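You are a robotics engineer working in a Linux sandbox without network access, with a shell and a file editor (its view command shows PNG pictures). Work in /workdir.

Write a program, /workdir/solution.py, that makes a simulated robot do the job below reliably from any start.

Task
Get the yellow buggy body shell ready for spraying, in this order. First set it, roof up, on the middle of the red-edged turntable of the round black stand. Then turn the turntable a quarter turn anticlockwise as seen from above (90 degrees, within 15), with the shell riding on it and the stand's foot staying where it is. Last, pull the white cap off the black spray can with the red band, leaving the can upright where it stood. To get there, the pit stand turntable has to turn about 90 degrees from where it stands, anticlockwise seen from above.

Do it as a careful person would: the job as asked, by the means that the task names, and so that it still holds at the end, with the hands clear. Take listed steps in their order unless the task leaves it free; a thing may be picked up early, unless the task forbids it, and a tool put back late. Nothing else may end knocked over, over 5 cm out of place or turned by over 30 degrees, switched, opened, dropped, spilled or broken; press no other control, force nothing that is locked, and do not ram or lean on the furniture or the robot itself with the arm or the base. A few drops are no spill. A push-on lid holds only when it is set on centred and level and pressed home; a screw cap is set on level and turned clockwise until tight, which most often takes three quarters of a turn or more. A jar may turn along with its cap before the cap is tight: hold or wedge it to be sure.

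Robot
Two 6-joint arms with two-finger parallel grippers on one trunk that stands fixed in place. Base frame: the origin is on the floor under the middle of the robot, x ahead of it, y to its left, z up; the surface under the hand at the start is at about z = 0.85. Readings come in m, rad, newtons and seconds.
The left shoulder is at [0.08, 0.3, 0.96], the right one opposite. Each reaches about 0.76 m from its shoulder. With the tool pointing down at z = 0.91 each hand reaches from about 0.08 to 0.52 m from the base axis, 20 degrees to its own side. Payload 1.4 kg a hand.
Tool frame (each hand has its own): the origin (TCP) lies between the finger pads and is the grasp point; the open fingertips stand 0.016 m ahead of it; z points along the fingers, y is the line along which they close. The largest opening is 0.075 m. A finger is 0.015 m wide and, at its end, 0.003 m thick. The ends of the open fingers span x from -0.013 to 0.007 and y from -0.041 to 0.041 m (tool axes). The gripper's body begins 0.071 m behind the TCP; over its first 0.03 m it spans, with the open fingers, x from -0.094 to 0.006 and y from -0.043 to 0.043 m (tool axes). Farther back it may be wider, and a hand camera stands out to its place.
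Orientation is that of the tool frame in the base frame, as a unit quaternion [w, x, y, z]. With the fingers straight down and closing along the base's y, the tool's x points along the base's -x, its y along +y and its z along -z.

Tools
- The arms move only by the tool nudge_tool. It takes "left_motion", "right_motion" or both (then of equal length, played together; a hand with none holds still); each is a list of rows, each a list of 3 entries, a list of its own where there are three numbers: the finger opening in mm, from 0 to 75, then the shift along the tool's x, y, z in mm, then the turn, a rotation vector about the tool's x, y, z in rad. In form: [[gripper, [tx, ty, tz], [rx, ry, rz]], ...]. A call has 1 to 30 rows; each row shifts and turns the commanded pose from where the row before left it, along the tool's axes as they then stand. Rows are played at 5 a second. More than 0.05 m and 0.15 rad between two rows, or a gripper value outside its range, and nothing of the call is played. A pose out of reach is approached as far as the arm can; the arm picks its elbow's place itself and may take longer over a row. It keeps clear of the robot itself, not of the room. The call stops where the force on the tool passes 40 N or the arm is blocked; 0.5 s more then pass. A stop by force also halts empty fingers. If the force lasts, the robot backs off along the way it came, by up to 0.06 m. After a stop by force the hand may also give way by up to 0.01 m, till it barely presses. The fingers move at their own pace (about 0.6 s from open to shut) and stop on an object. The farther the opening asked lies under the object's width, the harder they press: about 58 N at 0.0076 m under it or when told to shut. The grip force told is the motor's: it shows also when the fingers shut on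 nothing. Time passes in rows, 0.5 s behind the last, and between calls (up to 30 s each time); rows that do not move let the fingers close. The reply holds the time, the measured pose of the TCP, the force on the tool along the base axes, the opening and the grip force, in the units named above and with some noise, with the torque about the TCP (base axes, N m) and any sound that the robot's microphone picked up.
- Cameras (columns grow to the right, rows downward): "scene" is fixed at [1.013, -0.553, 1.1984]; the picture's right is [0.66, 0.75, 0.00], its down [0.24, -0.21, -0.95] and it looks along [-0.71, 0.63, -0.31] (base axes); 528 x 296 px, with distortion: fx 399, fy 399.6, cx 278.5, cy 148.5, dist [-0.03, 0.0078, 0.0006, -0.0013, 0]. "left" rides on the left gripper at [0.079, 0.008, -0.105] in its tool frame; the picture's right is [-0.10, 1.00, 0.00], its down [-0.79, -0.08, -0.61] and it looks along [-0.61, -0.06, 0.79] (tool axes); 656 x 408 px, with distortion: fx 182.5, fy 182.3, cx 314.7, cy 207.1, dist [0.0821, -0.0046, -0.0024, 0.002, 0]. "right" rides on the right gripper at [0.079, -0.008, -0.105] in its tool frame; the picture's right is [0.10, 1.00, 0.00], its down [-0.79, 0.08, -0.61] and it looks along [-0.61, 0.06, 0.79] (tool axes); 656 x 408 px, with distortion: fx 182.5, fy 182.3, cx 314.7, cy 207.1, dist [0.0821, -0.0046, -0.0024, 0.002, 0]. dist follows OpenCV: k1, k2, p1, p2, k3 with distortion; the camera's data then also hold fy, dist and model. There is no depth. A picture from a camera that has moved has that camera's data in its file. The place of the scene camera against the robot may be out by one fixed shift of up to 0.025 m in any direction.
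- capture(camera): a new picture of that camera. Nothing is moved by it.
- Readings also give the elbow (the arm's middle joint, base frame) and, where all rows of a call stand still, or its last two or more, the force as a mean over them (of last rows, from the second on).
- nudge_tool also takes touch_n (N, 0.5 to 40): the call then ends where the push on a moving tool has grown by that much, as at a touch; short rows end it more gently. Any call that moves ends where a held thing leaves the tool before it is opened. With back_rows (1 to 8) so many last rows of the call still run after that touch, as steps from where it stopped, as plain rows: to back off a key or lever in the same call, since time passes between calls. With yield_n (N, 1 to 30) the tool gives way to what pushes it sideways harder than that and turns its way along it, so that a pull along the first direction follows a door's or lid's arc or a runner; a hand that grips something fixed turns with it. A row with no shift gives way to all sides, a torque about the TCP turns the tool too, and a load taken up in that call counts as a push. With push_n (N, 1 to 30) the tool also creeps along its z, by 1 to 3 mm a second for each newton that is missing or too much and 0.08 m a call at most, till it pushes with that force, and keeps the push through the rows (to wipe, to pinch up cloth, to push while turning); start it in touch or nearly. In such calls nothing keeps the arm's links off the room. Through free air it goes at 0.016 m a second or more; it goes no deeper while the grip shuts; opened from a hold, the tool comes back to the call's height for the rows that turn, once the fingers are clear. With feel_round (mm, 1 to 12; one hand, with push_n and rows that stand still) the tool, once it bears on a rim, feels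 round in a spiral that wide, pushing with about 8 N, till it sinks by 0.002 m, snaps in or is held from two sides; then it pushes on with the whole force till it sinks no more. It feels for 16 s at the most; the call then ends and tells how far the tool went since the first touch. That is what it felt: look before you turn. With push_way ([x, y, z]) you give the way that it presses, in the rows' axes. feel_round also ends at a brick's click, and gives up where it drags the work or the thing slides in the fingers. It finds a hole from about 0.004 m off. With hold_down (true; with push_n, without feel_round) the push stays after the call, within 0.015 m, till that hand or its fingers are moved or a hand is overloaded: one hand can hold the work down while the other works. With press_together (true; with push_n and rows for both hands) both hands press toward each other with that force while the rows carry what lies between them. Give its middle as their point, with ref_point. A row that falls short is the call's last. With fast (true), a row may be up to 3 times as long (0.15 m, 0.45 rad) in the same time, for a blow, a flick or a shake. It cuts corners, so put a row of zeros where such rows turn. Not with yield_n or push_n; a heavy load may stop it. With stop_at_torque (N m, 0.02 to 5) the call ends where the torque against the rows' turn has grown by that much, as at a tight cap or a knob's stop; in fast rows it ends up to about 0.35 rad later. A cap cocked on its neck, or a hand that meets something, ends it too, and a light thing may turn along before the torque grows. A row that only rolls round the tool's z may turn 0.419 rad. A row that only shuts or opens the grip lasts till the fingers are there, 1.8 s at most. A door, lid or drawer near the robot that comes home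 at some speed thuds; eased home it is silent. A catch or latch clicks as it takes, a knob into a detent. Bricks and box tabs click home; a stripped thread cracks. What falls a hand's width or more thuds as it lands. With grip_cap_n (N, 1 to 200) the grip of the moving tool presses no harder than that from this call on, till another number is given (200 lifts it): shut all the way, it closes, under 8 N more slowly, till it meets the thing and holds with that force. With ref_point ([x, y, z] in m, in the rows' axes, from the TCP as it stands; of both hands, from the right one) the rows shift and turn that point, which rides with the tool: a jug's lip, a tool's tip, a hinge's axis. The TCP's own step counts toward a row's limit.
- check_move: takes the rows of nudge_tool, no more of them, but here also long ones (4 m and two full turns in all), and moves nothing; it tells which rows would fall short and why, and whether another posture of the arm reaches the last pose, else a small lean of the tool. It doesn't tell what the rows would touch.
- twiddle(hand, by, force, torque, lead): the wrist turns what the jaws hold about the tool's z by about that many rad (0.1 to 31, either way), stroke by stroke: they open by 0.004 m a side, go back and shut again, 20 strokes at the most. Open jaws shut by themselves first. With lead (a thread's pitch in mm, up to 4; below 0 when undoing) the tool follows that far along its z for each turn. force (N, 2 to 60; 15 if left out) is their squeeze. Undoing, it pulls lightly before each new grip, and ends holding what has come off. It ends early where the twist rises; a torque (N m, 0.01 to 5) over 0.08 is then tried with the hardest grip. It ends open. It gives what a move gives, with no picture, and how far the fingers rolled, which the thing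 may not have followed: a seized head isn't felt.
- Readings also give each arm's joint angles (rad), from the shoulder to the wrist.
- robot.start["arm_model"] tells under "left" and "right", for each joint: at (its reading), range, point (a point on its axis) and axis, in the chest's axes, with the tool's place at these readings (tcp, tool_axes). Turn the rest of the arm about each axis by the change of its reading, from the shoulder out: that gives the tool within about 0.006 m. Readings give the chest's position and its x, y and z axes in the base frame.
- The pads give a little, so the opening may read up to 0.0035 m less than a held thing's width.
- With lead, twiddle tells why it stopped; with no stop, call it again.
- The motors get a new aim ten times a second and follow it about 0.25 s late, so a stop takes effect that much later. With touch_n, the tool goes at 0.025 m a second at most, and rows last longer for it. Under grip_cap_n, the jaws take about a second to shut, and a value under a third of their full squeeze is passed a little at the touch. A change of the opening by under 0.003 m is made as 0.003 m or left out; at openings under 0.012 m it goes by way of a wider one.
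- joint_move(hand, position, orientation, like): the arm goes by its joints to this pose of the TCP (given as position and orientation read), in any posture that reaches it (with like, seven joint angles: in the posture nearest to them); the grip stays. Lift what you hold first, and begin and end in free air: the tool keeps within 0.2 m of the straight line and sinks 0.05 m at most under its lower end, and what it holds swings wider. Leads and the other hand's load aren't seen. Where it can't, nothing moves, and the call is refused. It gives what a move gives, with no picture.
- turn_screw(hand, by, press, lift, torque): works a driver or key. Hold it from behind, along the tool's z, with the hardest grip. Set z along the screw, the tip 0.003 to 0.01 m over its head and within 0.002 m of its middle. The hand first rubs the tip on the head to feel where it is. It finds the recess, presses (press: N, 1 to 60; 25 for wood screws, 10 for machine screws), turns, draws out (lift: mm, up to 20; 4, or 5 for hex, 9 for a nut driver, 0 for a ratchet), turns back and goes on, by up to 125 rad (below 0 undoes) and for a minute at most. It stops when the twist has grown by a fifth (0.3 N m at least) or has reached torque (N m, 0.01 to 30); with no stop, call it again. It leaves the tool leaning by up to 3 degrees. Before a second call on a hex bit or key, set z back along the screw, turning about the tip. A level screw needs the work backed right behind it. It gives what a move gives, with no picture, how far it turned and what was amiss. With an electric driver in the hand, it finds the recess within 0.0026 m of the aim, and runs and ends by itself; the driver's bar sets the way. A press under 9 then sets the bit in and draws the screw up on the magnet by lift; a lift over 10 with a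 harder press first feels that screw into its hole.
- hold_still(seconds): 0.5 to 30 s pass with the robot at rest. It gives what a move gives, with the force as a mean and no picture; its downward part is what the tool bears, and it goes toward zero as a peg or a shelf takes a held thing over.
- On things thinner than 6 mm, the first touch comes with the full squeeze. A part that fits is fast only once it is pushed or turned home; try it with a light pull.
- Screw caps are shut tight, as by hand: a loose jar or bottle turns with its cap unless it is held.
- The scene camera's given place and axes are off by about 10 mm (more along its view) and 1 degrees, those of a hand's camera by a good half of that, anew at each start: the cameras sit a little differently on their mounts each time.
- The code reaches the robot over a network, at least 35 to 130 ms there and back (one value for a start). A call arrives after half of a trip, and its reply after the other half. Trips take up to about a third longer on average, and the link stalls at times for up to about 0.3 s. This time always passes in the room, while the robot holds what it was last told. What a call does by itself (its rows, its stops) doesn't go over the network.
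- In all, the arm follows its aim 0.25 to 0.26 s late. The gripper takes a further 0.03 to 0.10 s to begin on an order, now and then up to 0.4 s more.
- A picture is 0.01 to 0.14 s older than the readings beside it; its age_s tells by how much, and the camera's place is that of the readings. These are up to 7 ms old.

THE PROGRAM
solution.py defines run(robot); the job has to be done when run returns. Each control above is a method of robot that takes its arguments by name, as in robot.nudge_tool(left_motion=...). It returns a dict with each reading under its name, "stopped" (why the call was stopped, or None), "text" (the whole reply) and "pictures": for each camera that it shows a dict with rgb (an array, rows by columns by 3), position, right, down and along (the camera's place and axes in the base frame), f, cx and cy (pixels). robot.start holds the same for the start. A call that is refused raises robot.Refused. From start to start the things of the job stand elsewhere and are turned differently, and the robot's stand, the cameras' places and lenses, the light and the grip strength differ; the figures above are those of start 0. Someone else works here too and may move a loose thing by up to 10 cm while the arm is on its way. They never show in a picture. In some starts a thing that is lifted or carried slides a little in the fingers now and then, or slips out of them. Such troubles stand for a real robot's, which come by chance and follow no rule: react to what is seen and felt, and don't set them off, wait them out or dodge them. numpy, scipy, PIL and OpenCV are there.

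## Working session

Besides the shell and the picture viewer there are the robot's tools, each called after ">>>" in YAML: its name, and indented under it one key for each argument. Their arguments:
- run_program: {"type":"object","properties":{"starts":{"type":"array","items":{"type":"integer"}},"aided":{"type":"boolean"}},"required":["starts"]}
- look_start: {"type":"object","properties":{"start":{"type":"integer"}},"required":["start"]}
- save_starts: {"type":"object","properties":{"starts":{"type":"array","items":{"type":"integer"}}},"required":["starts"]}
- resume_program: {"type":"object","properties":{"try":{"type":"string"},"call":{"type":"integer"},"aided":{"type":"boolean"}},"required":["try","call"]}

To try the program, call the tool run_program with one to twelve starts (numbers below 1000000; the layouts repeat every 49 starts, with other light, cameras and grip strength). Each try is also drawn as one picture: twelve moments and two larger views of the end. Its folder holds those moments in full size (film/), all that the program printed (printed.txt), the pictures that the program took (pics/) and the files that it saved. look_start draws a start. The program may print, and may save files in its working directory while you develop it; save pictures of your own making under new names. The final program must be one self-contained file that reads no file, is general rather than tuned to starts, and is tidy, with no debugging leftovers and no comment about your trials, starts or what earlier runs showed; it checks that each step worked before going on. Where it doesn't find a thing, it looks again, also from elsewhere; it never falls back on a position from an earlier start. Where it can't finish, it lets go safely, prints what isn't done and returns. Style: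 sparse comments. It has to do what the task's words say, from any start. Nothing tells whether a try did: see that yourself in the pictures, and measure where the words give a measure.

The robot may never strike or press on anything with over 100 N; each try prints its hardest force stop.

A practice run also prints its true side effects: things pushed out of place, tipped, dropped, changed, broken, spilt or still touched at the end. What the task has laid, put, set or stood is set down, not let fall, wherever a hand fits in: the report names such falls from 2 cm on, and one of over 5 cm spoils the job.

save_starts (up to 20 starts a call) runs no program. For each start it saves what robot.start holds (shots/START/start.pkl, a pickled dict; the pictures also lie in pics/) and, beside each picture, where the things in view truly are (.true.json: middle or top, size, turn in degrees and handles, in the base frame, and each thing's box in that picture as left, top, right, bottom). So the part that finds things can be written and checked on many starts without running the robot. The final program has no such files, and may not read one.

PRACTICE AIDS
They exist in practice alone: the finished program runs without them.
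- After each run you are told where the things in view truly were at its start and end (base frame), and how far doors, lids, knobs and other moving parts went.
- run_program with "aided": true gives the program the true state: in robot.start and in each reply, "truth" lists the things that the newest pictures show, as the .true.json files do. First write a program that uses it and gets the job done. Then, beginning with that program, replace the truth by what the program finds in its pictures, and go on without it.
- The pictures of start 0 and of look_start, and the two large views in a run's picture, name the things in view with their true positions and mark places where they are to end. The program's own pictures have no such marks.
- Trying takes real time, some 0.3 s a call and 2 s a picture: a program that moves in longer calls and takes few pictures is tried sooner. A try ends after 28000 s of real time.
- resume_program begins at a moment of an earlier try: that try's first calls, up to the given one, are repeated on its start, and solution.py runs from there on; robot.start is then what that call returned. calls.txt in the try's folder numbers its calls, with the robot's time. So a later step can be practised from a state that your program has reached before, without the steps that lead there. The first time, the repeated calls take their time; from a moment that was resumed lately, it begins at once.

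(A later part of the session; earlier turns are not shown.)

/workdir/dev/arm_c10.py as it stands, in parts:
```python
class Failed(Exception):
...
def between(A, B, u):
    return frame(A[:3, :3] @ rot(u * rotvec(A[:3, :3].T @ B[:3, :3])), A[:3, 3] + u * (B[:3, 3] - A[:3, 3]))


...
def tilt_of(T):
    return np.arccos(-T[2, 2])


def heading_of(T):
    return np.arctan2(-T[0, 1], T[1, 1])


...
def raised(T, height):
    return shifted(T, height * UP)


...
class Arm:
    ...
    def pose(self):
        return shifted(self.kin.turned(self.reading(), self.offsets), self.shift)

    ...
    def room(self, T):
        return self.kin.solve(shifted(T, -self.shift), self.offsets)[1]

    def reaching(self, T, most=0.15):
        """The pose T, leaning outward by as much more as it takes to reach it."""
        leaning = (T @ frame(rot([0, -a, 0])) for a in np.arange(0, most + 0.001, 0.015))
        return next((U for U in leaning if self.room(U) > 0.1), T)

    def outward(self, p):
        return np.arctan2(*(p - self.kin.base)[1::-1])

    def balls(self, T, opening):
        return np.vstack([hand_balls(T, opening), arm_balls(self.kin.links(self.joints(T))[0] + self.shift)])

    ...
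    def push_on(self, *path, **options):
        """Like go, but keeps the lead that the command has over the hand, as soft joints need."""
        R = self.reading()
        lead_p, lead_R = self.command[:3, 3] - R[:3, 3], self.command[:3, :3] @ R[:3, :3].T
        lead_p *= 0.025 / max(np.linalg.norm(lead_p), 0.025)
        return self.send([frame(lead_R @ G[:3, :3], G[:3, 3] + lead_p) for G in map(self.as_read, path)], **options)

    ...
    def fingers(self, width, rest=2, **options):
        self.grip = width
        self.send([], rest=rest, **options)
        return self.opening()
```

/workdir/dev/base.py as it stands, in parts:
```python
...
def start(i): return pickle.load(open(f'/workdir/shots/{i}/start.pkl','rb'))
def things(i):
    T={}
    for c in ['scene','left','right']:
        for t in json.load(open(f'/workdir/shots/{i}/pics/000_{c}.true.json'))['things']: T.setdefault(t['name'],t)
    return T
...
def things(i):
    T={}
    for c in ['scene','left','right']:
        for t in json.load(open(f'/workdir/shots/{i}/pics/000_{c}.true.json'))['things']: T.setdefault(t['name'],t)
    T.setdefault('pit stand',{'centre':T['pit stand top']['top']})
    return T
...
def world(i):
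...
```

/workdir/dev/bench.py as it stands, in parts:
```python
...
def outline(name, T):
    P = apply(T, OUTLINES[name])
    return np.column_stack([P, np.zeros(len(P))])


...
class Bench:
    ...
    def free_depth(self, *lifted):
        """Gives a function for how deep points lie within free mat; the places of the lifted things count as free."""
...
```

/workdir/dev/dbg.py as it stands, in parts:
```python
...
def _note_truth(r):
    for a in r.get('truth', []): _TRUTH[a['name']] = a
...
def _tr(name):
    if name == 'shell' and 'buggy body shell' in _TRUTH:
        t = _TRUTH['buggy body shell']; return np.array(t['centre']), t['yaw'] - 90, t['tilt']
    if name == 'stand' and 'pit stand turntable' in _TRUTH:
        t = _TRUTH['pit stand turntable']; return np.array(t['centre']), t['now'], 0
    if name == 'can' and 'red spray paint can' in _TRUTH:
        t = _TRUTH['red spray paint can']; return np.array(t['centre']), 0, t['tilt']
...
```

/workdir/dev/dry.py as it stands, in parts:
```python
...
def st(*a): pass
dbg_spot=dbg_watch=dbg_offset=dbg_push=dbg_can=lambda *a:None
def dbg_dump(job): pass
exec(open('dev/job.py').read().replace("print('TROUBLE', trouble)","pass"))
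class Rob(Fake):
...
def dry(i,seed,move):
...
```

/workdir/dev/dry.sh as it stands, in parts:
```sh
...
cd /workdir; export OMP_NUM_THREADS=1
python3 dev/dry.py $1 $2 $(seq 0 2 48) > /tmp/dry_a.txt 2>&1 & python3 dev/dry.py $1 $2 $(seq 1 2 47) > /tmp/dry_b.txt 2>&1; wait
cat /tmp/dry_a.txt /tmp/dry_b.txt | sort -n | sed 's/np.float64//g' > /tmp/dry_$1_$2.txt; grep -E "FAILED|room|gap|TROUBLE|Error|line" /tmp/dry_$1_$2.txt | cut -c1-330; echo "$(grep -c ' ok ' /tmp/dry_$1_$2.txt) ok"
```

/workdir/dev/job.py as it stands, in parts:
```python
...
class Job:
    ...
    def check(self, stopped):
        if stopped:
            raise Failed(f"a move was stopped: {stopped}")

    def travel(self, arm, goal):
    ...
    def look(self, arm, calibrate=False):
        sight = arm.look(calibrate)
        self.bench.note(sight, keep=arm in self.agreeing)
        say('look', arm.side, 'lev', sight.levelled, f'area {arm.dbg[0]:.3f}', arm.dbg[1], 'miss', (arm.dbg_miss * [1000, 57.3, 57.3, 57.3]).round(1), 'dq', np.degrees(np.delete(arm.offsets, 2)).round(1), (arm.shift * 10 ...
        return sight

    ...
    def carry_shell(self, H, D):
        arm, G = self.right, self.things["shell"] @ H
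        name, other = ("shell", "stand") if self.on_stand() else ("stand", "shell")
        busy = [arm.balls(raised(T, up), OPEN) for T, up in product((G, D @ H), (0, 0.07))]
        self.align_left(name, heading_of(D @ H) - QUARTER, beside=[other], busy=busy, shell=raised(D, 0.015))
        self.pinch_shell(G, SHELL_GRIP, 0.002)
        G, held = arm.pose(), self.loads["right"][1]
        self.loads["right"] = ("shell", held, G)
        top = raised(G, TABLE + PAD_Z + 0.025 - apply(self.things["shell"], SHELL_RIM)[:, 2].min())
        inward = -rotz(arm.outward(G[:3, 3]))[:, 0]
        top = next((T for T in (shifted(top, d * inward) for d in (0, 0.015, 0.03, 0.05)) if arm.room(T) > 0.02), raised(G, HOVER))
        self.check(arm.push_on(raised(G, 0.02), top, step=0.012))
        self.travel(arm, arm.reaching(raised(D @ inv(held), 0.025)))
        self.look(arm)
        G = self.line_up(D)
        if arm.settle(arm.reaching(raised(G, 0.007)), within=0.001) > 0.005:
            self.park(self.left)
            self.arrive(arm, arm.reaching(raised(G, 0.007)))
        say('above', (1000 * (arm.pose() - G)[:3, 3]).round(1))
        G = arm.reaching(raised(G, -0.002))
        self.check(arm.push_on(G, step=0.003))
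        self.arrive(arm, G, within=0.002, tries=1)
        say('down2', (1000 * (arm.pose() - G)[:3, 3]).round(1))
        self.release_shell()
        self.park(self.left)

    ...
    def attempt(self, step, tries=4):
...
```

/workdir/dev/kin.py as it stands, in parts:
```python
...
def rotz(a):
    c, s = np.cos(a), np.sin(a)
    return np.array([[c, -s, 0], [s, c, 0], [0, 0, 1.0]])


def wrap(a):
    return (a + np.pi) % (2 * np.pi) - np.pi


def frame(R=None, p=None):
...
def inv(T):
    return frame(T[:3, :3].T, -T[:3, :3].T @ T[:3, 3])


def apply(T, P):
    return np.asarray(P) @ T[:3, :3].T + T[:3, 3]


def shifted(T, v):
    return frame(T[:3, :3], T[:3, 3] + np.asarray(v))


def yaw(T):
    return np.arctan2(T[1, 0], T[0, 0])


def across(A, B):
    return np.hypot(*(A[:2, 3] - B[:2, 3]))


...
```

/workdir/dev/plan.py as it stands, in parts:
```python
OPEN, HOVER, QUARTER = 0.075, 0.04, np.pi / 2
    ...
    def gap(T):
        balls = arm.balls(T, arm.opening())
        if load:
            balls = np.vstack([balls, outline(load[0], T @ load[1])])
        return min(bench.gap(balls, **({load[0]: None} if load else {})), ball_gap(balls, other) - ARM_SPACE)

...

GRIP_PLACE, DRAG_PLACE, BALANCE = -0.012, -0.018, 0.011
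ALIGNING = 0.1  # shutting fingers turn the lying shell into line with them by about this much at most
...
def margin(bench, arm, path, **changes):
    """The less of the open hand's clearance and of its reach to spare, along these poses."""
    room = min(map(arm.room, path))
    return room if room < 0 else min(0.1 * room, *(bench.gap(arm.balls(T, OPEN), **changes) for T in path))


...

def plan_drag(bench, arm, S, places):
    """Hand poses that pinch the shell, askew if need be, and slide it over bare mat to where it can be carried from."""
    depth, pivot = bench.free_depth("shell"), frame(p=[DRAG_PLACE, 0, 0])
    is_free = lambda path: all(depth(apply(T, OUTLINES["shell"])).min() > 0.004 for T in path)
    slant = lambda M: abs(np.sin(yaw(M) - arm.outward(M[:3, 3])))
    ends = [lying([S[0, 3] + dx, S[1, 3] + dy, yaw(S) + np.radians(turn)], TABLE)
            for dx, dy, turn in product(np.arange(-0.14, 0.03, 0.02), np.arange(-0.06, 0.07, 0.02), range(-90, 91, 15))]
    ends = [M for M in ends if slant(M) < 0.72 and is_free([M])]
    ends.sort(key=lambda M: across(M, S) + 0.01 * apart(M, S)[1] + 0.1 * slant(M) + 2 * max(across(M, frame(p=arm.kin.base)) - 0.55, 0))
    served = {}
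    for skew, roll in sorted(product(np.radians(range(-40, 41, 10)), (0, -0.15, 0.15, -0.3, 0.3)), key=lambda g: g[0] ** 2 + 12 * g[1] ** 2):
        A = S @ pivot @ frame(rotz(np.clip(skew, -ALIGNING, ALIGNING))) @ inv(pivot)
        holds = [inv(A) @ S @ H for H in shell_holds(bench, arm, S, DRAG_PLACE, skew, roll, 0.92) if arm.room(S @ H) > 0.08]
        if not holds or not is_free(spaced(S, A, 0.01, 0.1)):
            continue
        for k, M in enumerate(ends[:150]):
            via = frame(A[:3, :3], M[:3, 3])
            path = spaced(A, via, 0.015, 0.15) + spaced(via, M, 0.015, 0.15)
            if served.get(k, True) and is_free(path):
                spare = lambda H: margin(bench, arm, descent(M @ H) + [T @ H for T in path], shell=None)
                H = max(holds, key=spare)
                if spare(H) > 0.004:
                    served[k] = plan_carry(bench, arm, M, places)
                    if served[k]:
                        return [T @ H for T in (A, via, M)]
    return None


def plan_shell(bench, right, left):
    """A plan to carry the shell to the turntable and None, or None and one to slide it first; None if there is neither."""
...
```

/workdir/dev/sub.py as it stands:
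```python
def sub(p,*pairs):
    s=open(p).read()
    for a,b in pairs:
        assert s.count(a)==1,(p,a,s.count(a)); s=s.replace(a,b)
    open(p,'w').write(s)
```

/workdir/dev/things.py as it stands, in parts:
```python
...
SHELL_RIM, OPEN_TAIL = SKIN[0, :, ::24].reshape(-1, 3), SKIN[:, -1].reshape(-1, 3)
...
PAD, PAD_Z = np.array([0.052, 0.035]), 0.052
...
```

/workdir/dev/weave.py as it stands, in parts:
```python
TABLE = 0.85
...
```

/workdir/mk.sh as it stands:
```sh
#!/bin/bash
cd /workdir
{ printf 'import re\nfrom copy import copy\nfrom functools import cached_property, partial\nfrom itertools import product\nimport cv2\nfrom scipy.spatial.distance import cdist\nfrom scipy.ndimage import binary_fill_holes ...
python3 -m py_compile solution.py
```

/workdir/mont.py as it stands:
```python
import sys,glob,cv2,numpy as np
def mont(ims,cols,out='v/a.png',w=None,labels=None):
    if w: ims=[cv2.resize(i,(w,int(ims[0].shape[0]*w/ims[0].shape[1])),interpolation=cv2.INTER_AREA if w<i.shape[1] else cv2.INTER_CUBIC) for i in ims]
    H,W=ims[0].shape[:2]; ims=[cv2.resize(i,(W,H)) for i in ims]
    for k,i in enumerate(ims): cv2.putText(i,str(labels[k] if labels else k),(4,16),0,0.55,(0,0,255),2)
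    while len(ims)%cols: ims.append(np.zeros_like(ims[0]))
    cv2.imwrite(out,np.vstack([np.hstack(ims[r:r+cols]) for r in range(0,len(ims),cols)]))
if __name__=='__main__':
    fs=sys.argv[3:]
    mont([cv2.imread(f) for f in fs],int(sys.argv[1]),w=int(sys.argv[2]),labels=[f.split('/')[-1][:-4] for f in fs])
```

```bash
cd /workdir && cat > dev/t120.py <<'E'
exec(open('dev/base.py').read())
for i in range(int(sys.argv[1]),49,2):
    B,L,R=world(i); p=plan_shell(B,R,L)
    if p is None: print(i,'none'); continue
    if p[1]:
        H=inv(B.things['shell'])@p[1][0]; 
        # shell at end of drag
        B.things['shell']=p[1][-1]@inv(p[1][0])@B.things['shell']; p=plan_shell(B,R,L)
        if p is None or not p[0]: print(i,'drag only'); continue
    H,D=p[0]; P=B.things['stand']; S=B.things['shell']
    ahead=rotz(heading_of(D@H))[:,0]; W=frame(D[:3,:3],P[:3,3]-.18*ahead)
    way=[raised(W,.018),raised(W,PAD_Z+.018)]
    print(i,'tilt',round(np.degrees(tilt_of(H))),'head',round(np.degrees(heading_of(D@H))),'tailfirst' if ahead@D[:3,0]<0 else 'nosefirst','room',[round(R.room(T@H),2) for T in way],'gap',[round(B.gap(np.vstack([R.balls(T@H,.045),outline('shell',T)]),shell=None),3) for T in way],'edge',round(W[0,3]-P[0,3]+.18,3),'dist',round(across(S,W),2),round(np.degrees(wrap(yaw(W)-yaw(S)))),flush=True)
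E
export OMP_NUM_THREADS=1; python3 dev/t120.py 0 > /tmp/a.txt & python3 dev/t120.py 1 > /tmp/b.txt; wait; sort -n /tmp/a.txt /tmp/b.txt | sed 's/np.float64//g'
```

```text
0 tilt 49 head 50 tailfirst room [(0.67), (0.67)] gap [(0.014), (0.045)] edge 0.064 dist 0.15 117
1 tilt 56 head 50 tailfirst room [(0.91), (0.91)] gap [(0.014), (0.045)] edge 0.064 dist 0.14 94
2 tilt 49 head 50 tailfirst room [(0.73), (0.73)] gap [(0.014), (0.045)] edge 0.064 dist 0.14 54
3 tilt 56 head 50 tailfirst room [(1.01), (1.01)] gap [(0.014), (0.045)] edge 0.064 dist 0.16 49
4 tilt 53 head 50 tailfirst room [(0.88), (0.88)] gap [(0.014), (0.045)] edge 0.064 dist 0.2 50
5 tilt 53 head 50 tailfirst room [(0.88), (0.88)] gap [(0.014), (0.045)] edge 0.064 dist 0.15 42
6 tilt 49 head 50 nosefirst room [(0.83), (0.83)] gap [(0.016), (0.023)] edge 0.064 dist 0.19 15
7 tilt 53 head 50 tailfirst room [(0.88), (0.88)] gap [(0.014), (0.045)] edge 0.064 dist 0.11 74
8 tilt 56 head 50 tailfirst room [(0.91), (0.91)] gap [(0.014), (0.045)] edge 0.064 dist 0.18 51
9 tilt 49 head 50 tailfirst room [(0.67), (0.67)] gap [(0.014), (0.045)] edge 0.064 dist 0.15 46
10 tilt 53 head 50 tailfirst room [(0.88), (0.88)] gap [(0.014), (0.045)] edge 0.064 dist 0.11 48
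11 tilt 53 head 50 tailfirst room [(0.93), (0.93)] gap [(0.014), (0.045)] edge 0.064 dist 0.1 52
12 tilt 53 head 50 tailfirst room [(0.93), (0.93)] gap [(0.014), (0.045)] edge 0.064 dist 0.05 60
13 tilt 49 head 50 nosefirst room [(0.58), (0.58)] gap [(0.016), (0.023)] edge 0.064 dist 0.05 40
14 tilt 56 head 50 tailfirst room [(0.91), (0.91)] gap [(0.014), (0.045)] edge 0.064 dist 0.15 51
15 tilt 49 head 50 tailfirst room [(0.73), (0.73)] gap [(0.014), (0.045)] edge 0.064 dist 0.17 70
16 tilt 53 head 50 tailfirst room [(0.93), (0.93)] gap [(0.014), (0.045)] edge 0.064 dist 0.18 87
17 none
18 tilt 62 head 50 nosefirst room [(1.01), (1.11)] gap [(0.016), (0.023)] edge 0.064 dist 0.19 90
19 none
20 tilt 53 head 50 nosefirst room [(0.8), (0.8)] gap [(0.016), (0.023)] edge 0.064 dist 0.25 23
21 tilt 53 head 50 tailfirst room [(0.88), (0.88)] gap [(0.014), (0.045)] edge 0.064 dist 0.11 59
22 tilt 56 head 50 nosefirst room [(0.98), (0.98)] gap [(0.016), (0.023)] edge 0.064 dist 0.23 5
23 tilt 53 head 50 nosefirst room [(0.8), (0.8)] gap [(0.016), (0.023)] edge 0.064 dist 0.18 114
24 tilt 56 head 50 tailfirst room [(0.91), (0.91)] gap [(0.014), (0.045)] edge 0.064 dist 0.2 67
25 tilt 53 head 50 nosefirst room [(0.8), (0.8)] gap [(0.016), (0.023)] edge 0.064 dist 0.11 36
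26 tilt 53 head 50 tailfirst room [(0.86), (0.86)] gap [(0.014), (0.045)] edge 0.064 dist 0.09 116
27 tilt 49 head 50 tailfirst room [(0.67), (0.67)] gap [(0.014), (0.045)] edge 0.064 dist 0.11 72
28 tilt 49 head 50 nosefirst room [(0.83), (0.83)] gap [(0.016), (0.023)] edge 0.064 dist 0.08 119
29 tilt 53 head 50 tailfirst room [(0.88), (0.88)] gap [(0.014), (0.045)] edge 0.064 dist 0.2 94
30 tilt 53 head 50 tailfirst room [(0.93), (0.93)] gap [(0.014), (0.045)] edge 0.064 dist 0.18 6
31 tilt 53 head 50 tailfirst room [(0.93), (0.93)] gap [(0.014), (0.045)] edge 0.064 dist 0.25 81
32 tilt 37 head 50 nosefirst room [(0.67), (0.67)] gap [(0.016), (0.023)] edge 0.064 dist 0.2 -20
33 tilt 53 head 50 tailfirst room [(0.95), (0.95)] gap [(0.014), (0.045)] edge 0.064 dist 0.1 -22
34 tilt 53 head 50 tailfirst room [(0.86), (0.86)] gap [(0.014), (0.045)] edge 0.064 dist 0.08 121
35 none
36 tilt 49 head 50 tailfirst room [(0.92), (0.92)] gap [(0.014), (0.045)] edge 0.064 dist 0.08 113
37 tilt 43 head 50 tailfirst room [(0.97), (0.97)] gap [(0.014), (0.045)] edge 0.064 dist 0.07 -46
38 tilt 53 head 50 tailfirst room [(0.88), (0.88)] gap [(0.014), (0.045)] edge 0.064 dist 0.13 32
39 tilt 43 head 50 tailfirst room [(0.73), (0.73)] gap [(0.014), (0.045)] edge 0.064 dist 0.17 118
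40 tilt 56 head 50 tailfirst room [(0.82), (0.82)] gap [(0.014), (0.045)] edge 0.064 dist 0.24 3
41 tilt 56 head 50 tailfirst room [(0.82), (0.82)] gap [(0.014), (0.045)] edge 0.064 dist 0.15 109
42 tilt 53 head 50 tailfirst room [(0.86), (0.86)] gap [(0.014), (0.045)] edge 0.064 dist 0.15 48
43 tilt 53 head 50 tailfirst room [(0.86), (0.86)] gap [(0.014), (0.045)] edge 0.064 dist 0.08 19
44 tilt 49 head 50 nosefirst room [(0.83), (0.83)] gap [(0.016), (0.023)] edge 0.064 dist 0.14 97
45 tilt 53 head 50 nosefirst room [(0.92), (0.92)] gap [(0.016), (0.023)] edge 0.064 dist 0.15 58
46 tilt 53 head 50 nosefirst room [(0.92), (0.92)] gap [(0.016), (0.023)] edge 0.064 dist 0.17 70
47 tilt 43 head 50 nosefirst room [(0.87), (0.87)] gap [(0.016), (0.023)] edge 0.064 dist 0.13 -25
48 tilt 53 head 50 nosefirst room [(0.8), (0.8)] gap [(0.016), (0.023)] edge 0.064 dist 0.17 49
```

```bash
cd /workdir && cp dev/job.py dev/job_c11.py && python3 - <<'E'
import sys; sys.path.insert(0,'dev')
from sub import sub
sub('dev/plan.py',('''def plan_drag(bench, arm, S, places):''','''def run_up(bench, arm, H, D):
    """Hand poses, low and high, beside the stand, from which the shell comes onto the turntable lengthwise; none if there is no room."""
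    before = frame(D[:3, :3], bench.things["stand"][:3, 3] - 0.18 * rotz(heading_of(D @ H))[:, 0])
    way = [raised(before, z + CARRY_HEIGHT) for z in (0, PAD_Z)]
    free = bench.free_depth("shell")(before[None, :3, 3])[0] > 0.03 and bench.gap(outline("shell", way[0]), shell=None) > 0.008
    return [T @ H for T in way] if free and margin(bench, arm, [T @ H for T in way], shell=None) > 0.01 else []


def plan_drag(bench, arm, S, places):'''),
('GRIP_PLACE, DRAG_PLACE, BALANCE = -0.012, -0.018, 0.011','GRIP_PLACE, DRAG_PLACE, BALANCE, CARRY_HEIGHT = -0.012, -0.018, 0.011, 0.02'))
sub('dev/job.py',('''        busy = [arm.balls(raised(T, up), OPEN) for T, up in product((G, D @ H), (0, 0.07))]
''','''        # A shell that slips while half over the turntable falls on its roof, unless it comes lengthwise.
        way = run_up(self.bench, arm, H, D) if self.things["shell"][2, 3] == TABLE else []
        busy = [arm.balls(raised(T, up), OPEN) for T, up in product((G, D @ H, *way[:1]), (0, 0.07))]
'''),
('''        top = raised(G, TABLE + PAD_Z + 0.025 - apply(self.things["shell"], SHELL_RIM)[:, 2].min())
        inward = -rotz(arm.outward(G[:3, 3]))[:, 0]
        top = next((T for T in (shifted(top, d * inward) for d in (0, 0.015, 0.03, 0.05)) if arm.room(T) > 0.02), raised(G, HOVER))
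        self.check(arm.push_on(raised(G, 0.02), top, step=0.012))
        self.travel(arm, arm.reaching(raised(D @ inv(held), 0.025)))
        self.look(arm)
''','''        top = raised(G, TABLE + (0 if way else PAD_Z) + 0.025 - apply(self.things["shell"], SHELL_RIM)[:, 2].min())
        inward = -rotz(arm.outward(G[:3, 3]))[:, 0]
        top = next((T for T in (shifted(top, d * inward) for d in (0, 0.015, 0.03, 0.05)) if arm.room(T) > 0.02), raised(G, HOVER))
        self.check(arm.push_on(raised(G, 0.02), top, step=0.012))
        over = arm.reaching(raised(D @ inv(held), CARRY_HEIGHT))
        if way:
            low, high = (T @ inv(H) @ inv(held) for T in way)
            self.travel(arm, low)
            self.check(arm.push_on(high, step=0.015))
            dbg_drop(self, high, over)
            self.check(arm.push_on(over, step=0.02))
        else:
            self.travel(arm, over)
        self.look(arm)
'''))
open('dev/dbg.py','a').write("def dbg_drop(job, high, over): pass\n")
sub('dev/dry.py',('dbg_spot=dbg_watch=','dbg_drop=dbg_spot=dbg_watch='))
E
cat > dev/probe12.py <<'E'
_DROPS = []
def dbg_drop(self, high, over):
    arm = self.right
    if len(_DROPS) < 3:
        rng = np.random.default_rng(len(_DROPS) + int(1e4 * abs(self.robot.start['right_force'][0]) + 1e3 * abs(self.robot.start['left_force'][1])))
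        d = rng.uniform(0.03, 0.15); _DROPS.append(d)
        arm.push_on(between(high, over, max(1 - d / across(high, over), 0.1)), step=0.02)
        z = (arm.pose() @ self.loads['right'][1])[2, 3] - TABLE - PAD_Z
        arm.fingers(60); arm.push_on(raised(arm.pose(), 0.03)); arm.fingers(0)
        _note_truth(self.robot.capture(camera='scene')); a, b = _tr('shell'), _tr('stand')
        print('dropped at', round(d, 3), 'h', round(z, 3), 'tail' if heading_of(inv(self.loads['right'][1])) ** 2 > 2 else 'nose', 'to', (1000 * (a[0] - b[0])).round(), 'yaw', round(a[1]), 'tilt', a[2], 'plate', b[1])
        raise Failed('test drop')
def run(robot):
    job = Job(robot)
    try:
        job.attempt(job.survey); job.attempt(job.set_shell, 6)
    except Failed as e: print('FAILED', e)
E
./mk.sh job probe12
```

```text
(no output)
```

>>> run_program:
  starts: [0,2,4,6,18,23]
  aided: true

```text
start 0: the program ran to its end; ended at 236 s after 110 calls; force stops 0; side effects: none; picture: runs/043_start0/film.png
truly, at the start (base frame, m): buggy body shell middle [0.542, -0.24, 0.872], turned -157.0 degrees; pit stand top top [0.52, -0.05, 0.902], turned -90.0 degrees; pit stand turntable middle [0.52, -0.05, 0.897], turned to -0.0 degrees (shut 0.0, open 360.0); red spray paint can middle [0.548, 0.181, 0.939], turned -96.0 degrees; lid middle [0.548, 0.181, 1.023], turned -96.0 degrees; pit stand middle [0.52, -0.05, 0.871], turned -90.0 degrees; kitchen scale tare button middle [0.654, 0.185, 0.869], slid to -0.0 (shut 0.0, open 0.002); ribbed front wheel middle [0.688, -0.352, 0.877], turned -3.0 degrees; steering knuckle middle [0.688, -0.358, 0.877], turned to -0.0 degrees (shut -25.0, open 25.0); front suspension arm middle [0.686, -0.386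, 0.875], turned to -0.1 degrees (shut -2.0, open 11.0); tie rod middle [0.702, -0.381, 0.877], slid to -0.0 (shut -0.007, open 0.007); front suspension arm middle [0.688, -0.463, 0.875], turned to -0.1 degrees (shut -2.0, open 11.0); kitchen scale middle [0.74, 0.24, 0.859], turned -90.0 degrees; steering knuckle middle [0.69, -0.49, 0.877], turned to -0.0 degrees (shut -25.0, open 25.0); servo tester switch middle [0.722, -0.161, 0.868], slid to 0.0 (shut 0.0, open 0.008); tie rod middle [0.705, -0.468, 0.877], slid to -0.0 (shut -0.007, open 0.007)
truly, at the end (base frame, m): buggy body shell middle [0.518, -0.059, 0.924], turned -41.0 degrees; pit stand top top [0.52, -0.05, 0.902], turned -89.0 degrees; pit stand turntable middle [0.52, -0.05, 0.897], turned to 1.4 degrees (shut 0.0, open 360.0); red spray paint can middle [0.548, 0.181, 0.939], turned -96.0 degrees; pit stand middle [0.52, -0.05, 0.871], turned -90.0 degrees; pliers middle [0.638, 0.008, 0.858], turned -84.0 degrees; lid middle [0.548, 0.181, 1.023], turned -96.0 degrees; servo tester switch middle [0.722, -0.161, 0.868], slid to 0.0 (shut 0.0, open 0.008); servo tester knob middle [0.739, -0.165, 0.872], turned to -0.0 degrees (shut -70.0, open 70.0); servo tester middle [0.74, -0.165, 0.86], turned -90.0 degrees; kitchen scale tare button middle [0.654, 0.185, 0.869], slid to -0.0 (shut 0.0, open 0.002); wheel nut middle [0.688, -0.343, 0.878], turned -3.0 degrees; ribbed front wheel middle [0.688, -0.352, 0.877], turned -3.0 degrees; steering knuckle middle [0.688, -0.358, 0.877], turned to -0.0 degrees (shut -25.0, open 25.0); front suspension arm middle [0.686, -0.386, 0.875], turned to -0.1 degrees (shut -2.0, open 11.0); tie rod middle [0.702, -0.381, 0.877], slid to -0.0 (shut -0.007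, open 0.007)
truly, parts that move: pit stand turntable turns from 0 (shut) to 360 (open) degrees: -0 at the start, -0.1 to 1.4 on the way, 1.4 at the end; kitchen scale tare button slides from 0 (shut) to 2 (open) mm: -0 at the start, -0 to -0 on the way, -0 at the end; steering knuckle turns from -25 (shut) to 25 (open) degrees: -0 at the start, -0 to -0 on the way, -0 at the end; front suspension arm turns from -2 (shut) to 11 (open) degrees: -0.1 at the start, -0.1 to -0.1 on the way, -0.1 at the end; tie rod slides from -7 (shut) to 7 (open) mm: -0 at the start, -0 to -0 on the way, -0 at the end; front suspension arm turns from -2 (shut) to 11 (open) degrees: -0.1 at the start, -0.1 to -0.1 on the way, -0.1 at the end; steering knuckle turns from -25 (shut) to 25 (open) degrees: -0 at the start, -0 to -0 on the way, -0 at the end; servo tester switch slides from 0 (shut) to 8 (open) mm: 0 at the start, 0 to 0 on the way, 0 at the end
TROUBLE a move was stopped: stopped in row 6 (right hand): the held thing left the tool; the commanded pose is now the measured one
TROUBLE a move was stopped: stopped in row 4 (right hand): the held thing left the tool; the commanded pose is now the measured one
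dropped at 0.088 h 0.028 tail to [-44. -78.  -2.] yaw -143 tilt 31 plate -0.1
TROUBLE test drop

start 2: the program ran to its end; ended at 216 s after 83 calls; force stops 0; side effects: none; picture: runs/043_start2/film.png
truly, at the start (base frame, m): buggy body shell middle [0.538, -0.158, 0.872], turned -94.0 degrees; pit stand top top [0.52, 0.0, 0.902], turned -90.0 degrees; pit stand turntable middle [0.52, 0.0, 0.897], turned to -0.0 degrees (shut 0.0, open 360.0); red spray paint can middle [0.468, 0.209, 0.939], turned -73.0 degrees; lid middle [0.468, 0.209, 1.023], turned -73.0 degrees; ribbed front wheel middle [0.688, -0.302, 0.877], turned -3.0 degrees; front suspension arm middle [0.686, -0.336, 0.875], turned to -0.1 degrees (shut -2.0, open 11.0); pit stand middle [0.52, 0.0, 0.871], turned -90.0 degrees; ribbed front wheel middle [0.69, -0.45, 0.877], turned 0.0 degrees; kitchen scale tare button middle [0.654, 0.235, 0.869], slid to -0.0 (shut 0.0, open 0.002); servo lead middle [0.763, -0.334, 0.872]; servo tester switch middle [0.722, -0.111, 0.868], slid to 0.0 (shut 0.0, open 0.008); servo tester knob middle [0.739, -0.115, 0.872], turned to -0.0 degrees (shut -70.0, open 70.0); servo tester middle [0.74, -0.115, 0.86], turned -90.0 degrees; pliers middle [0.638, 0.058, 0.858], turned -84.0 degrees; battery strap middle [0.795, -0.371, 0.885], turned to -0.0 degrees (shut 0.0, open 115.0)
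truly, at the end (base frame, m): buggy body shell middle [0.512, -0.01, 0.924], turned -36.0 degrees; pit stand top top [0.52, 0.0, 0.902], turned -90.0 degrees; pit stand turntable middle [0.52, 0.0, 0.897], turned to -0.4 degrees (shut 0.0, open 360.0); red spray paint can middle [0.468, 0.209, 0.939], turned -73.0 degrees; pit stand middle [0.52, 0.0, 0.871], turned -90.0 degrees; lid middle [0.468, 0.209, 1.023], turned -73.0 degrees; pliers middle [0.638, 0.058, 0.858], turned -84.0 degrees; servo tester switch middle [0.722, -0.111, 0.868], slid to 0.0 (shut 0.0, open 0.008); servo tester knob middle [0.739, -0.115, 0.872], turned to -0.0 degrees (shut -70.0, open 70.0); servo tester middle [0.74, -0.115, 0.86], turned -90.0 degrees; ribbed front wheel middle [0.688, -0.302, 0.877], turned -3.0 degrees; kitchen scale tare button middle [0.654, 0.235, 0.869], slid to -0.0 (shut 0.0, open 0.002); front suspension arm middle [0.686, -0.336, 0.875], turned to -0.1 degrees (shut -2.0, open 11.0); front suspension arm middle [0.688, -0.413, 0.875], turned to -0.1 degrees (shut -2.0, open 11.0)
truly, parts that move: pit stand turntable turns from 0 (shut) to 360 (open) degrees: -0 at the start, -0.4 to 0.3 on the way, -0.4 at the end; front suspension arm turns from -2 (shut) to 11 (open) degrees: -0.1 at the start, -0.1 to -0.1 on the way, -0.1 at the end; kitchen scale tare button slides from 0 (shut) to 2 (open) mm: -0 at the start, -0 to -0 on the way, -0 at the end; servo tester switch slides from 0 (shut) to 8 (open) mm: 0 at the start, 0 to 0 on the way, 0 at the end; servo tester knob turns from -70 (shut) to 70 (open) degrees: -0 at the start, -0 to -0 on the way, -0 at the end; battery strap turns from 0 (shut) to 115 (open) degrees: -0 at the start, -0 to -0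 on the way, -0 at the end; front suspension arm turns from -2 (shut) to 11 (open) degrees: -0.1 at the start, -0.1 to -0.1 on the way, -0.1 at the end; front suspension arm turns from -2 (shut) to 11 (open) degrees: -0.1 at the start, -0.1 to -0.1 on the way, -0.1 at the end
dropped at 0.053 h 0.028 tail to [-39. -60.  10.] yaw -134 tilt 22 plate 0.3
TROUBLE test drop
TROUBLE the shell is no longer where it was seen
TROUBLE the shell is no longer where it was seen

start 4: the program ran to its end; ended at 137 s after 72 calls; force stops 0; side effects: none; picture: runs/043_start4/film.png
truly, at the start (base frame, m): buggy body shell middle [0.627, -0.279, 0.872], turned -90.0 degrees; pit stand top top [0.57, -0.05, 0.902], turned -90.0 degrees; pit stand turntable middle [0.57, -0.05, 0.897], turned to -0.0 degrees (shut 0.0, open 360.0); red spray paint can middle [0.511, 0.163, 0.939], turned -139.0 degrees; lid middle [0.511, 0.163, 1.023], turned -139.0 degrees; pit stand middle [0.57, -0.05, 0.871], turned -90.0 degrees; kitchen scale tare button middle [0.704, 0.185, 0.869], slid to -0.0 (shut 0.0, open 0.002); ribbed front wheel middle [0.738, -0.352, 0.877], turned -3.0 degrees; steering knuckle middle [0.738, -0.358, 0.877], turned to -0.0 degrees (shut -25.0, open 25.0); front suspension arm middle [0.736, -0.386, 0.875], turned to -0.1 degrees (shut -2.0, open 11.0); tie rod middle [0.752, -0.381, 0.877], slid to -0.0 (shut -0.007, open 0.007); front suspension arm middle [0.738, -0.463, 0.875], turned to -0.1 degrees (shut -2.0, open 11.0); steering knuckle middle [0.74, -0.49, 0.877], turned to -0.0 degrees (shut -25.0, open 25.0); tie rod middle [0.755, -0.468, 0.877], slid to -0.0 (shut -0.007, open 0.007); ribbed front wheel middle [0.74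, -0.5, 0.877], turned 0.0 degrees; kitchen scale middle [0.79, 0.24, 0.859], turned -90.0 degrees
truly, at the end (base frame, m): buggy body shell middle [0.561, -0.06, 0.924], turned -42.0 degrees; pit stand top top [0.57, -0.05, 0.902], turned -90.0 degrees; pit stand turntable middle [0.57, -0.05, 0.897], turned to 0.2 degrees (shut 0.0, open 360.0); red spray paint can middle [0.511, 0.163, 0.939], turned -139.0 degrees; pit stand middle [0.57, -0.05, 0.871], turned -90.0 degrees; lid middle [0.511, 0.163, 1.023], turned -139.0 degrees; pliers middle [0.688, 0.008, 0.858], turned -84.0 degrees; servo tester switch middle [0.772, -0.161, 0.868], slid to 0.0 (shut 0.0, open 0.008); servo tester knob middle [0.789, -0.165, 0.872], turned to -0.0 degrees (shut -70.0, open 70.0); servo tester middle [0.79, -0.165, 0.86], turned -90.0 degrees; kitchen scale tare button middle [0.704, 0.185, 0.869], slid to -0.0 (shut 0.0, open 0.002); wheel nut middle [0.738, -0.343, 0.878], turned -3.0 degrees; ribbed front wheel middle [0.738, -0.352, 0.877], turned -3.0 degrees; steering knuckle middle [0.738, -0.358, 0.877], turned to -0.0 degrees (shut -25.0, open 25.0); front suspension arm middle [0.736, -0.386, 0.875], turned to -0.1 degrees (shut -2.0, open 11.0); tie rod middle [0.752, -0.381, 0.877], slid to -0.0 (shut -0.007, open 0.007)
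truly, parts that move: pit stand turntable turns from 0 (shut) to 360 (open) degrees: -0 at the start, -0 to 0.2 on the way, 0.2 at the end; kitchen scale tare button slides from 0 (shut) to 2 (open) mm: -0 at the start, -0 to -0 on the way, -0 at the end; steering knuckle turns from -25 (shut) to 25 (open) degrees: -0 at the start, -0 to -0 on the way, -0 at the end; front suspension arm turns from -2 (shut) to 11 (open) degrees: -0.1 at the start, -0.1 to -0.1 on the way, -0.1 at the end; tie rod slides from -7 (shut) to 7 (open) mm: -0 at the start, -0 to -0 on the way, -0 at the end; front suspension arm turns from -2 (shut) to 11 (open) degrees: -0.1 at the start, -0.1 to -0.1 on the way, -0.1 at the end; steering knuckle turns from -25 (shut) to 25 (open) degrees: -0 at the start, -0 to -0 on the way, -0 at the end; servo tester switch slides from 0 (shut) to 8 (open) mm: 0 at the start, 0 to 0 on the way, 0 at the end
dropped at 0.042 h 0.027 tail to [-35. -46.  13.] yaw -132 tilt 23 plate 0.2
TROUBLE test drop

start 6: the program ran to its end; ended at 147 s after 73 calls; force stops 0; side effects: none; picture: runs/043_start6/film.png
truly, at the start (base frame, m): buggy body shell middle [0.503, -0.426, 0.872], turned 125.0 degrees; pit stand top top [0.57, -0.1, 0.902], turned -90.0 degrees; pit stand turntable middle [0.57, -0.1, 0.897], turned to -0.0 degrees (shut 0.0, open 360.0); red spray paint can middle [0.426, 0.104, 0.939], turned 176.0 degrees; lid middle [0.426, 0.104, 1.023], turned 176.0 degrees; kitchen scale tare button middle [0.704, 0.135, 0.869], slid to -0.0 (shut 0.0, open 0.002); kitchen scale middle [0.79, 0.19, 0.859], turned -90.0 degrees; pliers middle [0.688, -0.042, 0.858], turned -84.0 degrees; pit stand middle [0.57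, -0.1, 0.871], turned -90.0 degrees
truly, at the end (base frame, m): buggy body shell middle [0.579, -0.092, 0.924], turned 139.0 degrees; pit stand top top [0.57, -0.1, 0.902], turned -89.0 degrees; pit stand turntable middle [0.57, -0.1, 0.897], turned to 1.3 degrees (shut 0.0, open 360.0); red spray paint can middle [0.426, 0.104, 0.939], turned 176.0 degrees; pit stand middle [0.57, -0.1, 0.871], turned -90.0 degrees; pliers middle [0.688, -0.042, 0.858], turned -84.0 degrees; lid middle [0.426, 0.104, 1.023], turned 176.0 degrees; servo tester switch middle [0.772, -0.211, 0.868], slid to 0.0 (shut 0.0, open 0.008); servo tester knob middle [0.789, -0.215, 0.872], turned to -0.0 degrees (shut -70.0, open 70.0); servo tester middle [0.79, -0.215, 0.86], turned -90.0 degrees; kitchen scale tare button middle [0.704, 0.135, 0.869], slid to -0.0 (shut 0.0, open 0.002); wheel nut middle [0.738, -0.393, 0.878], turned -3.0 degrees; ribbed front wheel middle [0.738, -0.402, 0.877], turned -3.0 degrees; front suspension arm middle [0.736, -0.436, 0.875], turned to -0.1 degrees (shut -2.0, open 11.0); tie rod middle [0.752, -0.431, 0.877], slid to -0.0 (shut -0.007, open 0.007); kitchen scale middle [0.79, 0.19, 0.859], turned -90.0 degrees
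truly, parts that move: pit stand turntable turns from 0 (shut) to 360 (open) degrees: -0 at the start, -0.7 to 1.3 on the way, 1.3 at the end; kitchen scale tare button slides from 0 (shut) to 2 (open) mm: -0 at the start, -0 to -0 on the way, -0 at the end; servo tester switch slides from 0 (shut) to 8 (open) mm: 0 at the start, 0 to 0 on the way, 0 at the end; servo tester knob turns from -70 (shut) to 70 (open) degrees: -0 at the start, -0 to -0 on the way, -0 at the end; front suspension arm turns from -2 (shut) to 11 (open) degrees: -0.1 at the start, -0.1 to -0.1 on the way, -0.1 at the end; front suspension arm turns from -2 (shut) to 11 (open) degrees: -0.1 at the start, -0.1 to -0.1 on the way, -0.1 at the end; front suspension arm turns from -2 (shut) to 11 (open) degrees: -0.1 at the start, -0.1 to -0.1 on the way, -0.1 at the end; steering knuckle turns from -25 (shut) to 25 (open) degrees: -0 at the start, -0 to -0 on the way, -0 at the end
dropped at 0.056 h 0.028 nose to [-41. -29.  14.] yaw 53 tilt 29 plate -0.4
TROUBLE test drop

start 18: the program ran to its end; ended at 72 s after 39 calls; force stops 0; side effects: none; picture: runs/043_start18/film.png
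truly, at the start (base frame, m): buggy body shell middle [0.63, -0.175, 0.872], turned 50.0 degrees; pit stand top top [0.62, 0.1, 0.902], turned -90.0 degrees; pit stand turntable middle [0.62, 0.1, 0.897], turned to -0.0 degrees (shut 0.0, open 360.0); red spray paint can middle [0.501, 0.294, 0.939], turned 144.0 degrees; lid middle [0.501, 0.294, 1.023], turned 144.0 degrees; pit stand middle [0.62, 0.1, 0.871], turned -90.0 degrees; front suspension arm middle [0.788, -0.313, 0.875], turned to -0.1 degrees (shut -2.0, open 11.0); front suspension arm middle [0.786, -0.236, 0.875], turned to -0.1 degrees (shut -2.0, open 11.0); steering knuckle middle [0.79, -0.34, 0.877], turned to -0.0 degrees (shut -25.0, open 25.0); ribbed front wheel middle [0.79, -0.35, 0.877], turned 0.0 degrees; ribbed front wheel middle [0.788, -0.202, 0.877], turned -3.0 degrees; tie rod middle [0.805, -0.318, 0.877], slid to -0.0 (shut -0.007, open 0.007); steering bellcrank middle [0.815, -0.284, 0.872], turned to -0.0 degrees (shut -25.0, open 25.0); steering bellcrank middle [0.814, -0.264, 0.872], turned to -0.0 degrees (shut -25.0, open 25.0); drag link middle [0.828, -0.292, 0.879], slid to -0.0 (shut -0.006, open 0.006); servo horn middle [0.839, -0.285, 0.873], turned to -0.0 degrees (shut -30.0, open 30.0)
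truly, at the end (base frame, m): buggy body shell middle [0.631, 0.111, 0.924], turned 141.0 degrees; pit stand top top [0.62, 0.1, 0.902], turned -94.0 degrees; pit stand turntable middle [0.62, 0.1, 0.897], turned to -4.4 degrees (shut 0.0, open 360.0); red spray paint can middle [0.501, 0.294, 0.939], turned 144.0 degrees; pit stand middle [0.62, 0.1, 0.871], turned -90.0 degrees; lid middle [0.501, 0.294, 1.023], turned 144.0 degrees; pliers middle [0.738, 0.158, 0.858], turned -84.0 degrees; servo tester switch middle [0.822, -0.011, 0.868], slid to 0.0 (shut 0.0, open 0.008); servo tester knob middle [0.839, -0.015, 0.872], turned to -0.0 degrees (shut -70.0, open 70.0); servo tester middle [0.84, -0.015, 0.86], turned -90.0 degrees; kitchen scale tare button middle [0.754, 0.335, 0.869], slid to -0.0 (shut 0.0, open 0.002); wheel nut middle [0.788, -0.193, 0.878], turned -3.0 degrees; ribbed front wheel middle [0.788, -0.202, 0.877], turned -3.0 degrees; front suspension arm middle [0.786, -0.236, 0.875], turned to -0.1 degrees (shut -2.0, open 11.0); tie rod middle [0.802, -0.231, 0.877], slid to -0.0 (shut -0.007, open 0.007)
truly, parts that move: pit stand turntable turns from 0 (shut) to 360 (open) degrees: -0 at the start, -4.4 to -0 on the way, -4.4 at the end; front suspension arm turns from -2 (shut) to 11 (open) degrees: -0.1 at the start, -0.1 to -0.1 on the way, -0.1 at the end; front suspension arm turns from -2 (shut) to 11 (open) degrees: -0.1 at the start, -0.1 to -0.1 on the way, -0.1 at the end; steering knuckle turns from -25 (shut) to 25 (open) degrees: -0 at the start, -0 to -0 on the way, -0 at the end; tie rod slides from -7 (shut) to 7 (open) mm: -0 at the start, -0 to -0 on the way, -0 at the end; steering bellcrank turns from -25 (shut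) to 25 (open) degrees: -0 at the start, -0 to -0 on the way, -0 at the end; steering bellcrank turns from -25 (shut) to 25 (open) degrees: -0 at the start, -0 to -0 on the way, -0 at the end; drag link slides from -6 (shut) to 6 (open) mm: -0 at the start, -0 to -0 on the way, -0 at the end

start 23: the program ran to its end; ended at 187 s after 86 calls; force stops 0; side effects: none; picture: runs/043_start23/film.png
truly, at the start (base frame, m): buggy body shell middle [0.606, -0.337, 0.872], turned 26.0 degrees; pit stand top top [0.57, -0.1, 0.902], turned -90.0 degrees; pit stand turntable middle [0.57, -0.1, 0.897], turned to -0.0 degrees (shut 0.0, open 360.0); red spray paint can middle [0.449, 0.116, 0.939], turned 100.0 degrees; lid middle [0.449, 0.116, 1.023], turned 100.0 degrees; pit stand middle [0.57, -0.1, 0.871], turned -90.0 degrees; kitchen scale tare button middle [0.704, 0.135, 0.869], slid to -0.0 (shut 0.0, open 0.002); ribbed front wheel middle [0.738, -0.402, 0.877], turned -3.0 degrees; front suspension arm middle [0.736, -0.436, 0.875], turned to -0.1 degrees (shut -2.0, open 11.0); tie rod middle [0.752, -0.431, 0.877], slid to -0.0 (shut -0.007, open 0.007); servo tester switch middle [0.772, -0.211, 0.868], slid to 0.0 (shut 0.0, open 0.008); pliers middle [0.688, -0.042, 0.858], turned -84.0 degrees; servo tester knob middle [0.789, -0.215, 0.872], turned to -0.0 degrees (shut -70.0, open 70.0); front suspension arm middle [0.738, -0.513, 0.875], turned to -0.1 degrees (shut -2.0, open 11.0); servo tester middle [0.79, -0.215, 0.86], turned -90.0 degrees; kitchen scale middle [0.79, 0.19, 0.859], turned -90.0 degrees
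truly, at the end (base frame, m): buggy body shell middle [0.576, -0.09, 0.924], turned 141.0 degrees; pit stand top top [0.57, -0.1, 0.902], turned -91.0 degrees; pit stand turntable middle [0.57, -0.1, 0.897], turned to -1.0 degrees (shut 0.0, open 360.0); red spray paint can middle [0.449, 0.116, 0.939], turned 100.0 degrees; pit stand middle [0.57, -0.1, 0.871], turned -90.0 degrees; lid middle [0.449, 0.116, 1.023], turned 100.0 degrees; pliers middle [0.688, -0.042, 0.858], turned -84.0 degrees; kitchen scale tare button middle [0.704, 0.135, 0.869], slid to -0.0 (shut 0.0, open 0.002); servo tester switch middle [0.772, -0.211, 0.868], slid to 0.0 (shut 0.0, open 0.008); servo tester knob middle [0.789, -0.215, 0.872], turned to -0.0 degrees (shut -70.0, open 70.0); servo tester middle [0.79, -0.215, 0.86], turned -90.0 degrees; kitchen scale middle [0.79, 0.19, 0.859], turned -90.0 degrees; ribbed front wheel middle [0.738, -0.402, 0.877], turned -3.0 degrees
truly, parts that move: pit stand turntable turns from 0 (shut) to 360 (open) degrees: -0 at the start, -1.1 to -0 on the way, -1 at the end; kitchen scale tare button slides from 0 (shut) to 2 (open) mm: -0 at the start, -0 to -0 on the way, -0 at the end; front suspension arm turns from -2 (shut) to 11 (open) degrees: -0.1 at the start, -0.1 to -0.1 on the way, -0.1 at the end; tie rod slides from -7 (shut) to 7 (open) mm: -0 at the start, -0 to -0 on the way, -0 at the end; servo tester switch slides from 0 (shut) to 8 (open) mm: 0 at the start, 0 to 0 on the way, 0 at the end; servo tester knob turns from -70 (shut) to 70 (open) degrees: -0 at the start, -0 to -0 on the way, -0 at the end; front suspension arm turns from -2 (shut) to 11 (open) degrees: -0.1 at the start, -0.1 to -0.1 on the way, -0.1 at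 the end; steering knuckle turns from -25 (shut) to 25 (open) degrees: -0 at the start, -0 to -0 on the way, -0 at the end
dropped at 0.108 h 0.027 nose to [-67. -60.   6.] yaw 51 tilt 23 plate -0.5
TROUBLE test drop
```

```bash
cd /workdir && grep -vE "^#|leaning" runs/043_start0/log.txt | cut -c1-200 | head -50; sed -n 18,34p runs/043_start0/calls.txt | tr '\n' ';'
```

```text
  spot can [0.5494 0.1816 0.8507] 0.0 | err [1.4 0.6] 0.0 tilt 0
  spot can [0.5447 0.1766 0.8504] -0.0 | err [-3.3 -4.4] -0.0 tilt 0
  spot stand [ 0.5169 -0.051   0.8501] -179.6 | err [-3.1 -1. ] -179.6 tilt 0
  spot shell [ 0.5405 -0.2393  0.85  ] 112.6 | err [-1.5  0.7] -0.4 tilt 0
  spot stand [ 0.5195 -0.0475  0.8501] -179.2 | err [-0.5  2.5] -179.2 tilt 0
  spot can MISS
  spot shell [ 0.5427 -0.2415  0.85  ] 113.3 | err [ 0.7 -1.5] 0.3 tilt 0
plan [  49. -129.] None
  spot stand [ 0.5184 -0.0487  0.8501] 179.9 | err [-1.6  1.3] 179.9 tilt 0
follow share 0.87 shift [ 2.   1.1 -0.4] -0.5
  spot shell [ 0.541  -0.2401  0.85  ] 112.8 | err [-1.  -0.1] -0.2 tilt 0
pinched dz -1.4 right t 47.9 p [ 0.5447 -0.2517  0.8911] lead [1.8 1.  6.9] F [ 2.4  0.4 -0.8] op 0.0434 
   SEND right 51.3 lead [0. 0. 0.] 0.0 | stopped in row 6 (right hand): the held thing left the tool; the commanded pose is now the measured one
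TROUBLE a move was stopped: stopped in row 6 (right hand): the held thing left the tool; the commanded pose is now the measured one
DUMP 1
  spot shell [ 0.5009 -0.2419  0.85  ] 111.8 | err [2.9 0.1] -0.2 tilt 0
  spot stand [ 0.5199 -0.0483  0.8494] 179.9 | err [-0.1  1.7] 179.9 tilt 0
  spot can MISS
  spot shell [ 0.4999 -0.2427  0.85  ] 112.0 | err [ 1.9 -0.7] 0.0 tilt 0
plan [  60. -130.] None
  spot stand [ 0.5249 -0.0445  0.8499] -179.6 | err [4.9 5.5] -179.6 tilt 0
follow share 0.79 shift [3.4 2.1 1.8] -0.4
  spot shell [ 0.4967 -0.2404  0.85  ] 111.7 | err [-1.3  1.6] -0.3 tilt 0
pinched dz -3.0 right t 92.3 p [ 0.5002 -0.2522  0.8895] lead [-0.4 -0.1 -2.2] F [-1.1 -1.5  0.9] op 0.0429 
   SEND right 96.2 lead [0. 0. 0.] 0.0 | stopped in row 4 (right hand): the held thing left the tool; the commanded pose is now the measured one
TROUBLE a move was stopped: stopped in row 4 (right hand): the held thing left the tool; the commanded pose is now the measured one
DUMP 2
  spot shell [ 0.4766 -0.2556  0.85  ] 107.6 | err [ 2.6 -1.6] -0.4 tilt 0
  spot stand [ 0.5208 -0.0498  0.85  ] -179.8 | err [0.8 0.2] -179.8 tilt 0
  spot can [0.5505 0.181  0.8506] 0.0 | err [ 2.5 -0. ] 0.0 tilt 0
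  spot shell [ 0.4761 -0.2555  0.85  ] 107.8 | err [ 2.1 -1.5] -0.2 tilt 0
plan [  43. -130.] None
  spot stand [ 0.5196 -0.0468  0.8499] -179.8 | err [-0.4  3.2] -179.8 tilt 0
follow share 0.92 shift [3.3 2.7 2.3] 0.0
  spot shell [ 0.4725 -0.2532  0.85  ] 107.8 | err [-1.5  0.8] -0.2 tilt 0
pinched dz -3.9 right t 140.1 p [ 0.4762 -0.2646  0.8886] lead [-2.5 -1.5 -2.7] F [-0.4 -1.5  1. ] op 0.0458 
TROUBLE test drop
DUMP 3
  spot shell [ 0.4699 -0.1154  0.8783] -149.4 | err [-6.1 12.6] -6.4 tilt 31
counts [[6, 12], [6, 7]] dyaw 0.0 match 0.66 361
  spot stand [ 0.5216 -0.0505  0.85  ] -179.8 | err [ 1.6 -0.5] -179.7 tilt 0
  spot can MISS
  spot shell [ 0.4732 -0.1154  0.8764] -149.6 | err [-2.8 12.6] -6.6 tilt 31
plan [  49. -130.] None
counts [[20, 31], [18, 19]] dyaw -0.6 match 0.97 483
  spot stand [ 0.5221 -0.0536  0.85  ] 179.9 | err [ 2.1 -3.6] 180.0 tilt 0
follow share 0.71 shift [0.1 4.1 0.9] 0.9
  spot shell [ 0.4754 -0.1189  0.8753] -149.0 | err [-0.6  9.1] -6.0 tilt 31
pinched dz -2.5 right t 214.6 p [ 0.488  -0.1314  0.9116] lead [-0.5 -2.1 -5.2] F [-2.1 -0.6  0.8] op 0.0458 
  watch op 0.0442 share 0.73 [[18, 27], [18, 19]] stand [ 1.2 -0. ] miss [ 0.3  5.6 -1.7] [-1.2  1.5  0.1] | true [0.2 2.9 0. ] tilt 2 yaw -1.4
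18 38.9 s nudge_tool;19 40.4 s nudge_tool;20 41.4 s nudge_tool;21 42.3 s nudge_tool;22 43.1 s nudge_tool;23 43.9 s nudge_tool;24 47.9 s nudge_tool;25 49.1 s nudge_tool;26 51.3 s nudge_tool;27 52.8 s nudge_tool;28 54.5 s nudge_tool;29 56.1 s nudge_tool;30 57.1 s nudge_tool;31 61.0 s nudge_tool;32 61.1 s capture;33 68.6 s nudge_tool;34 68.7 s capture;
```

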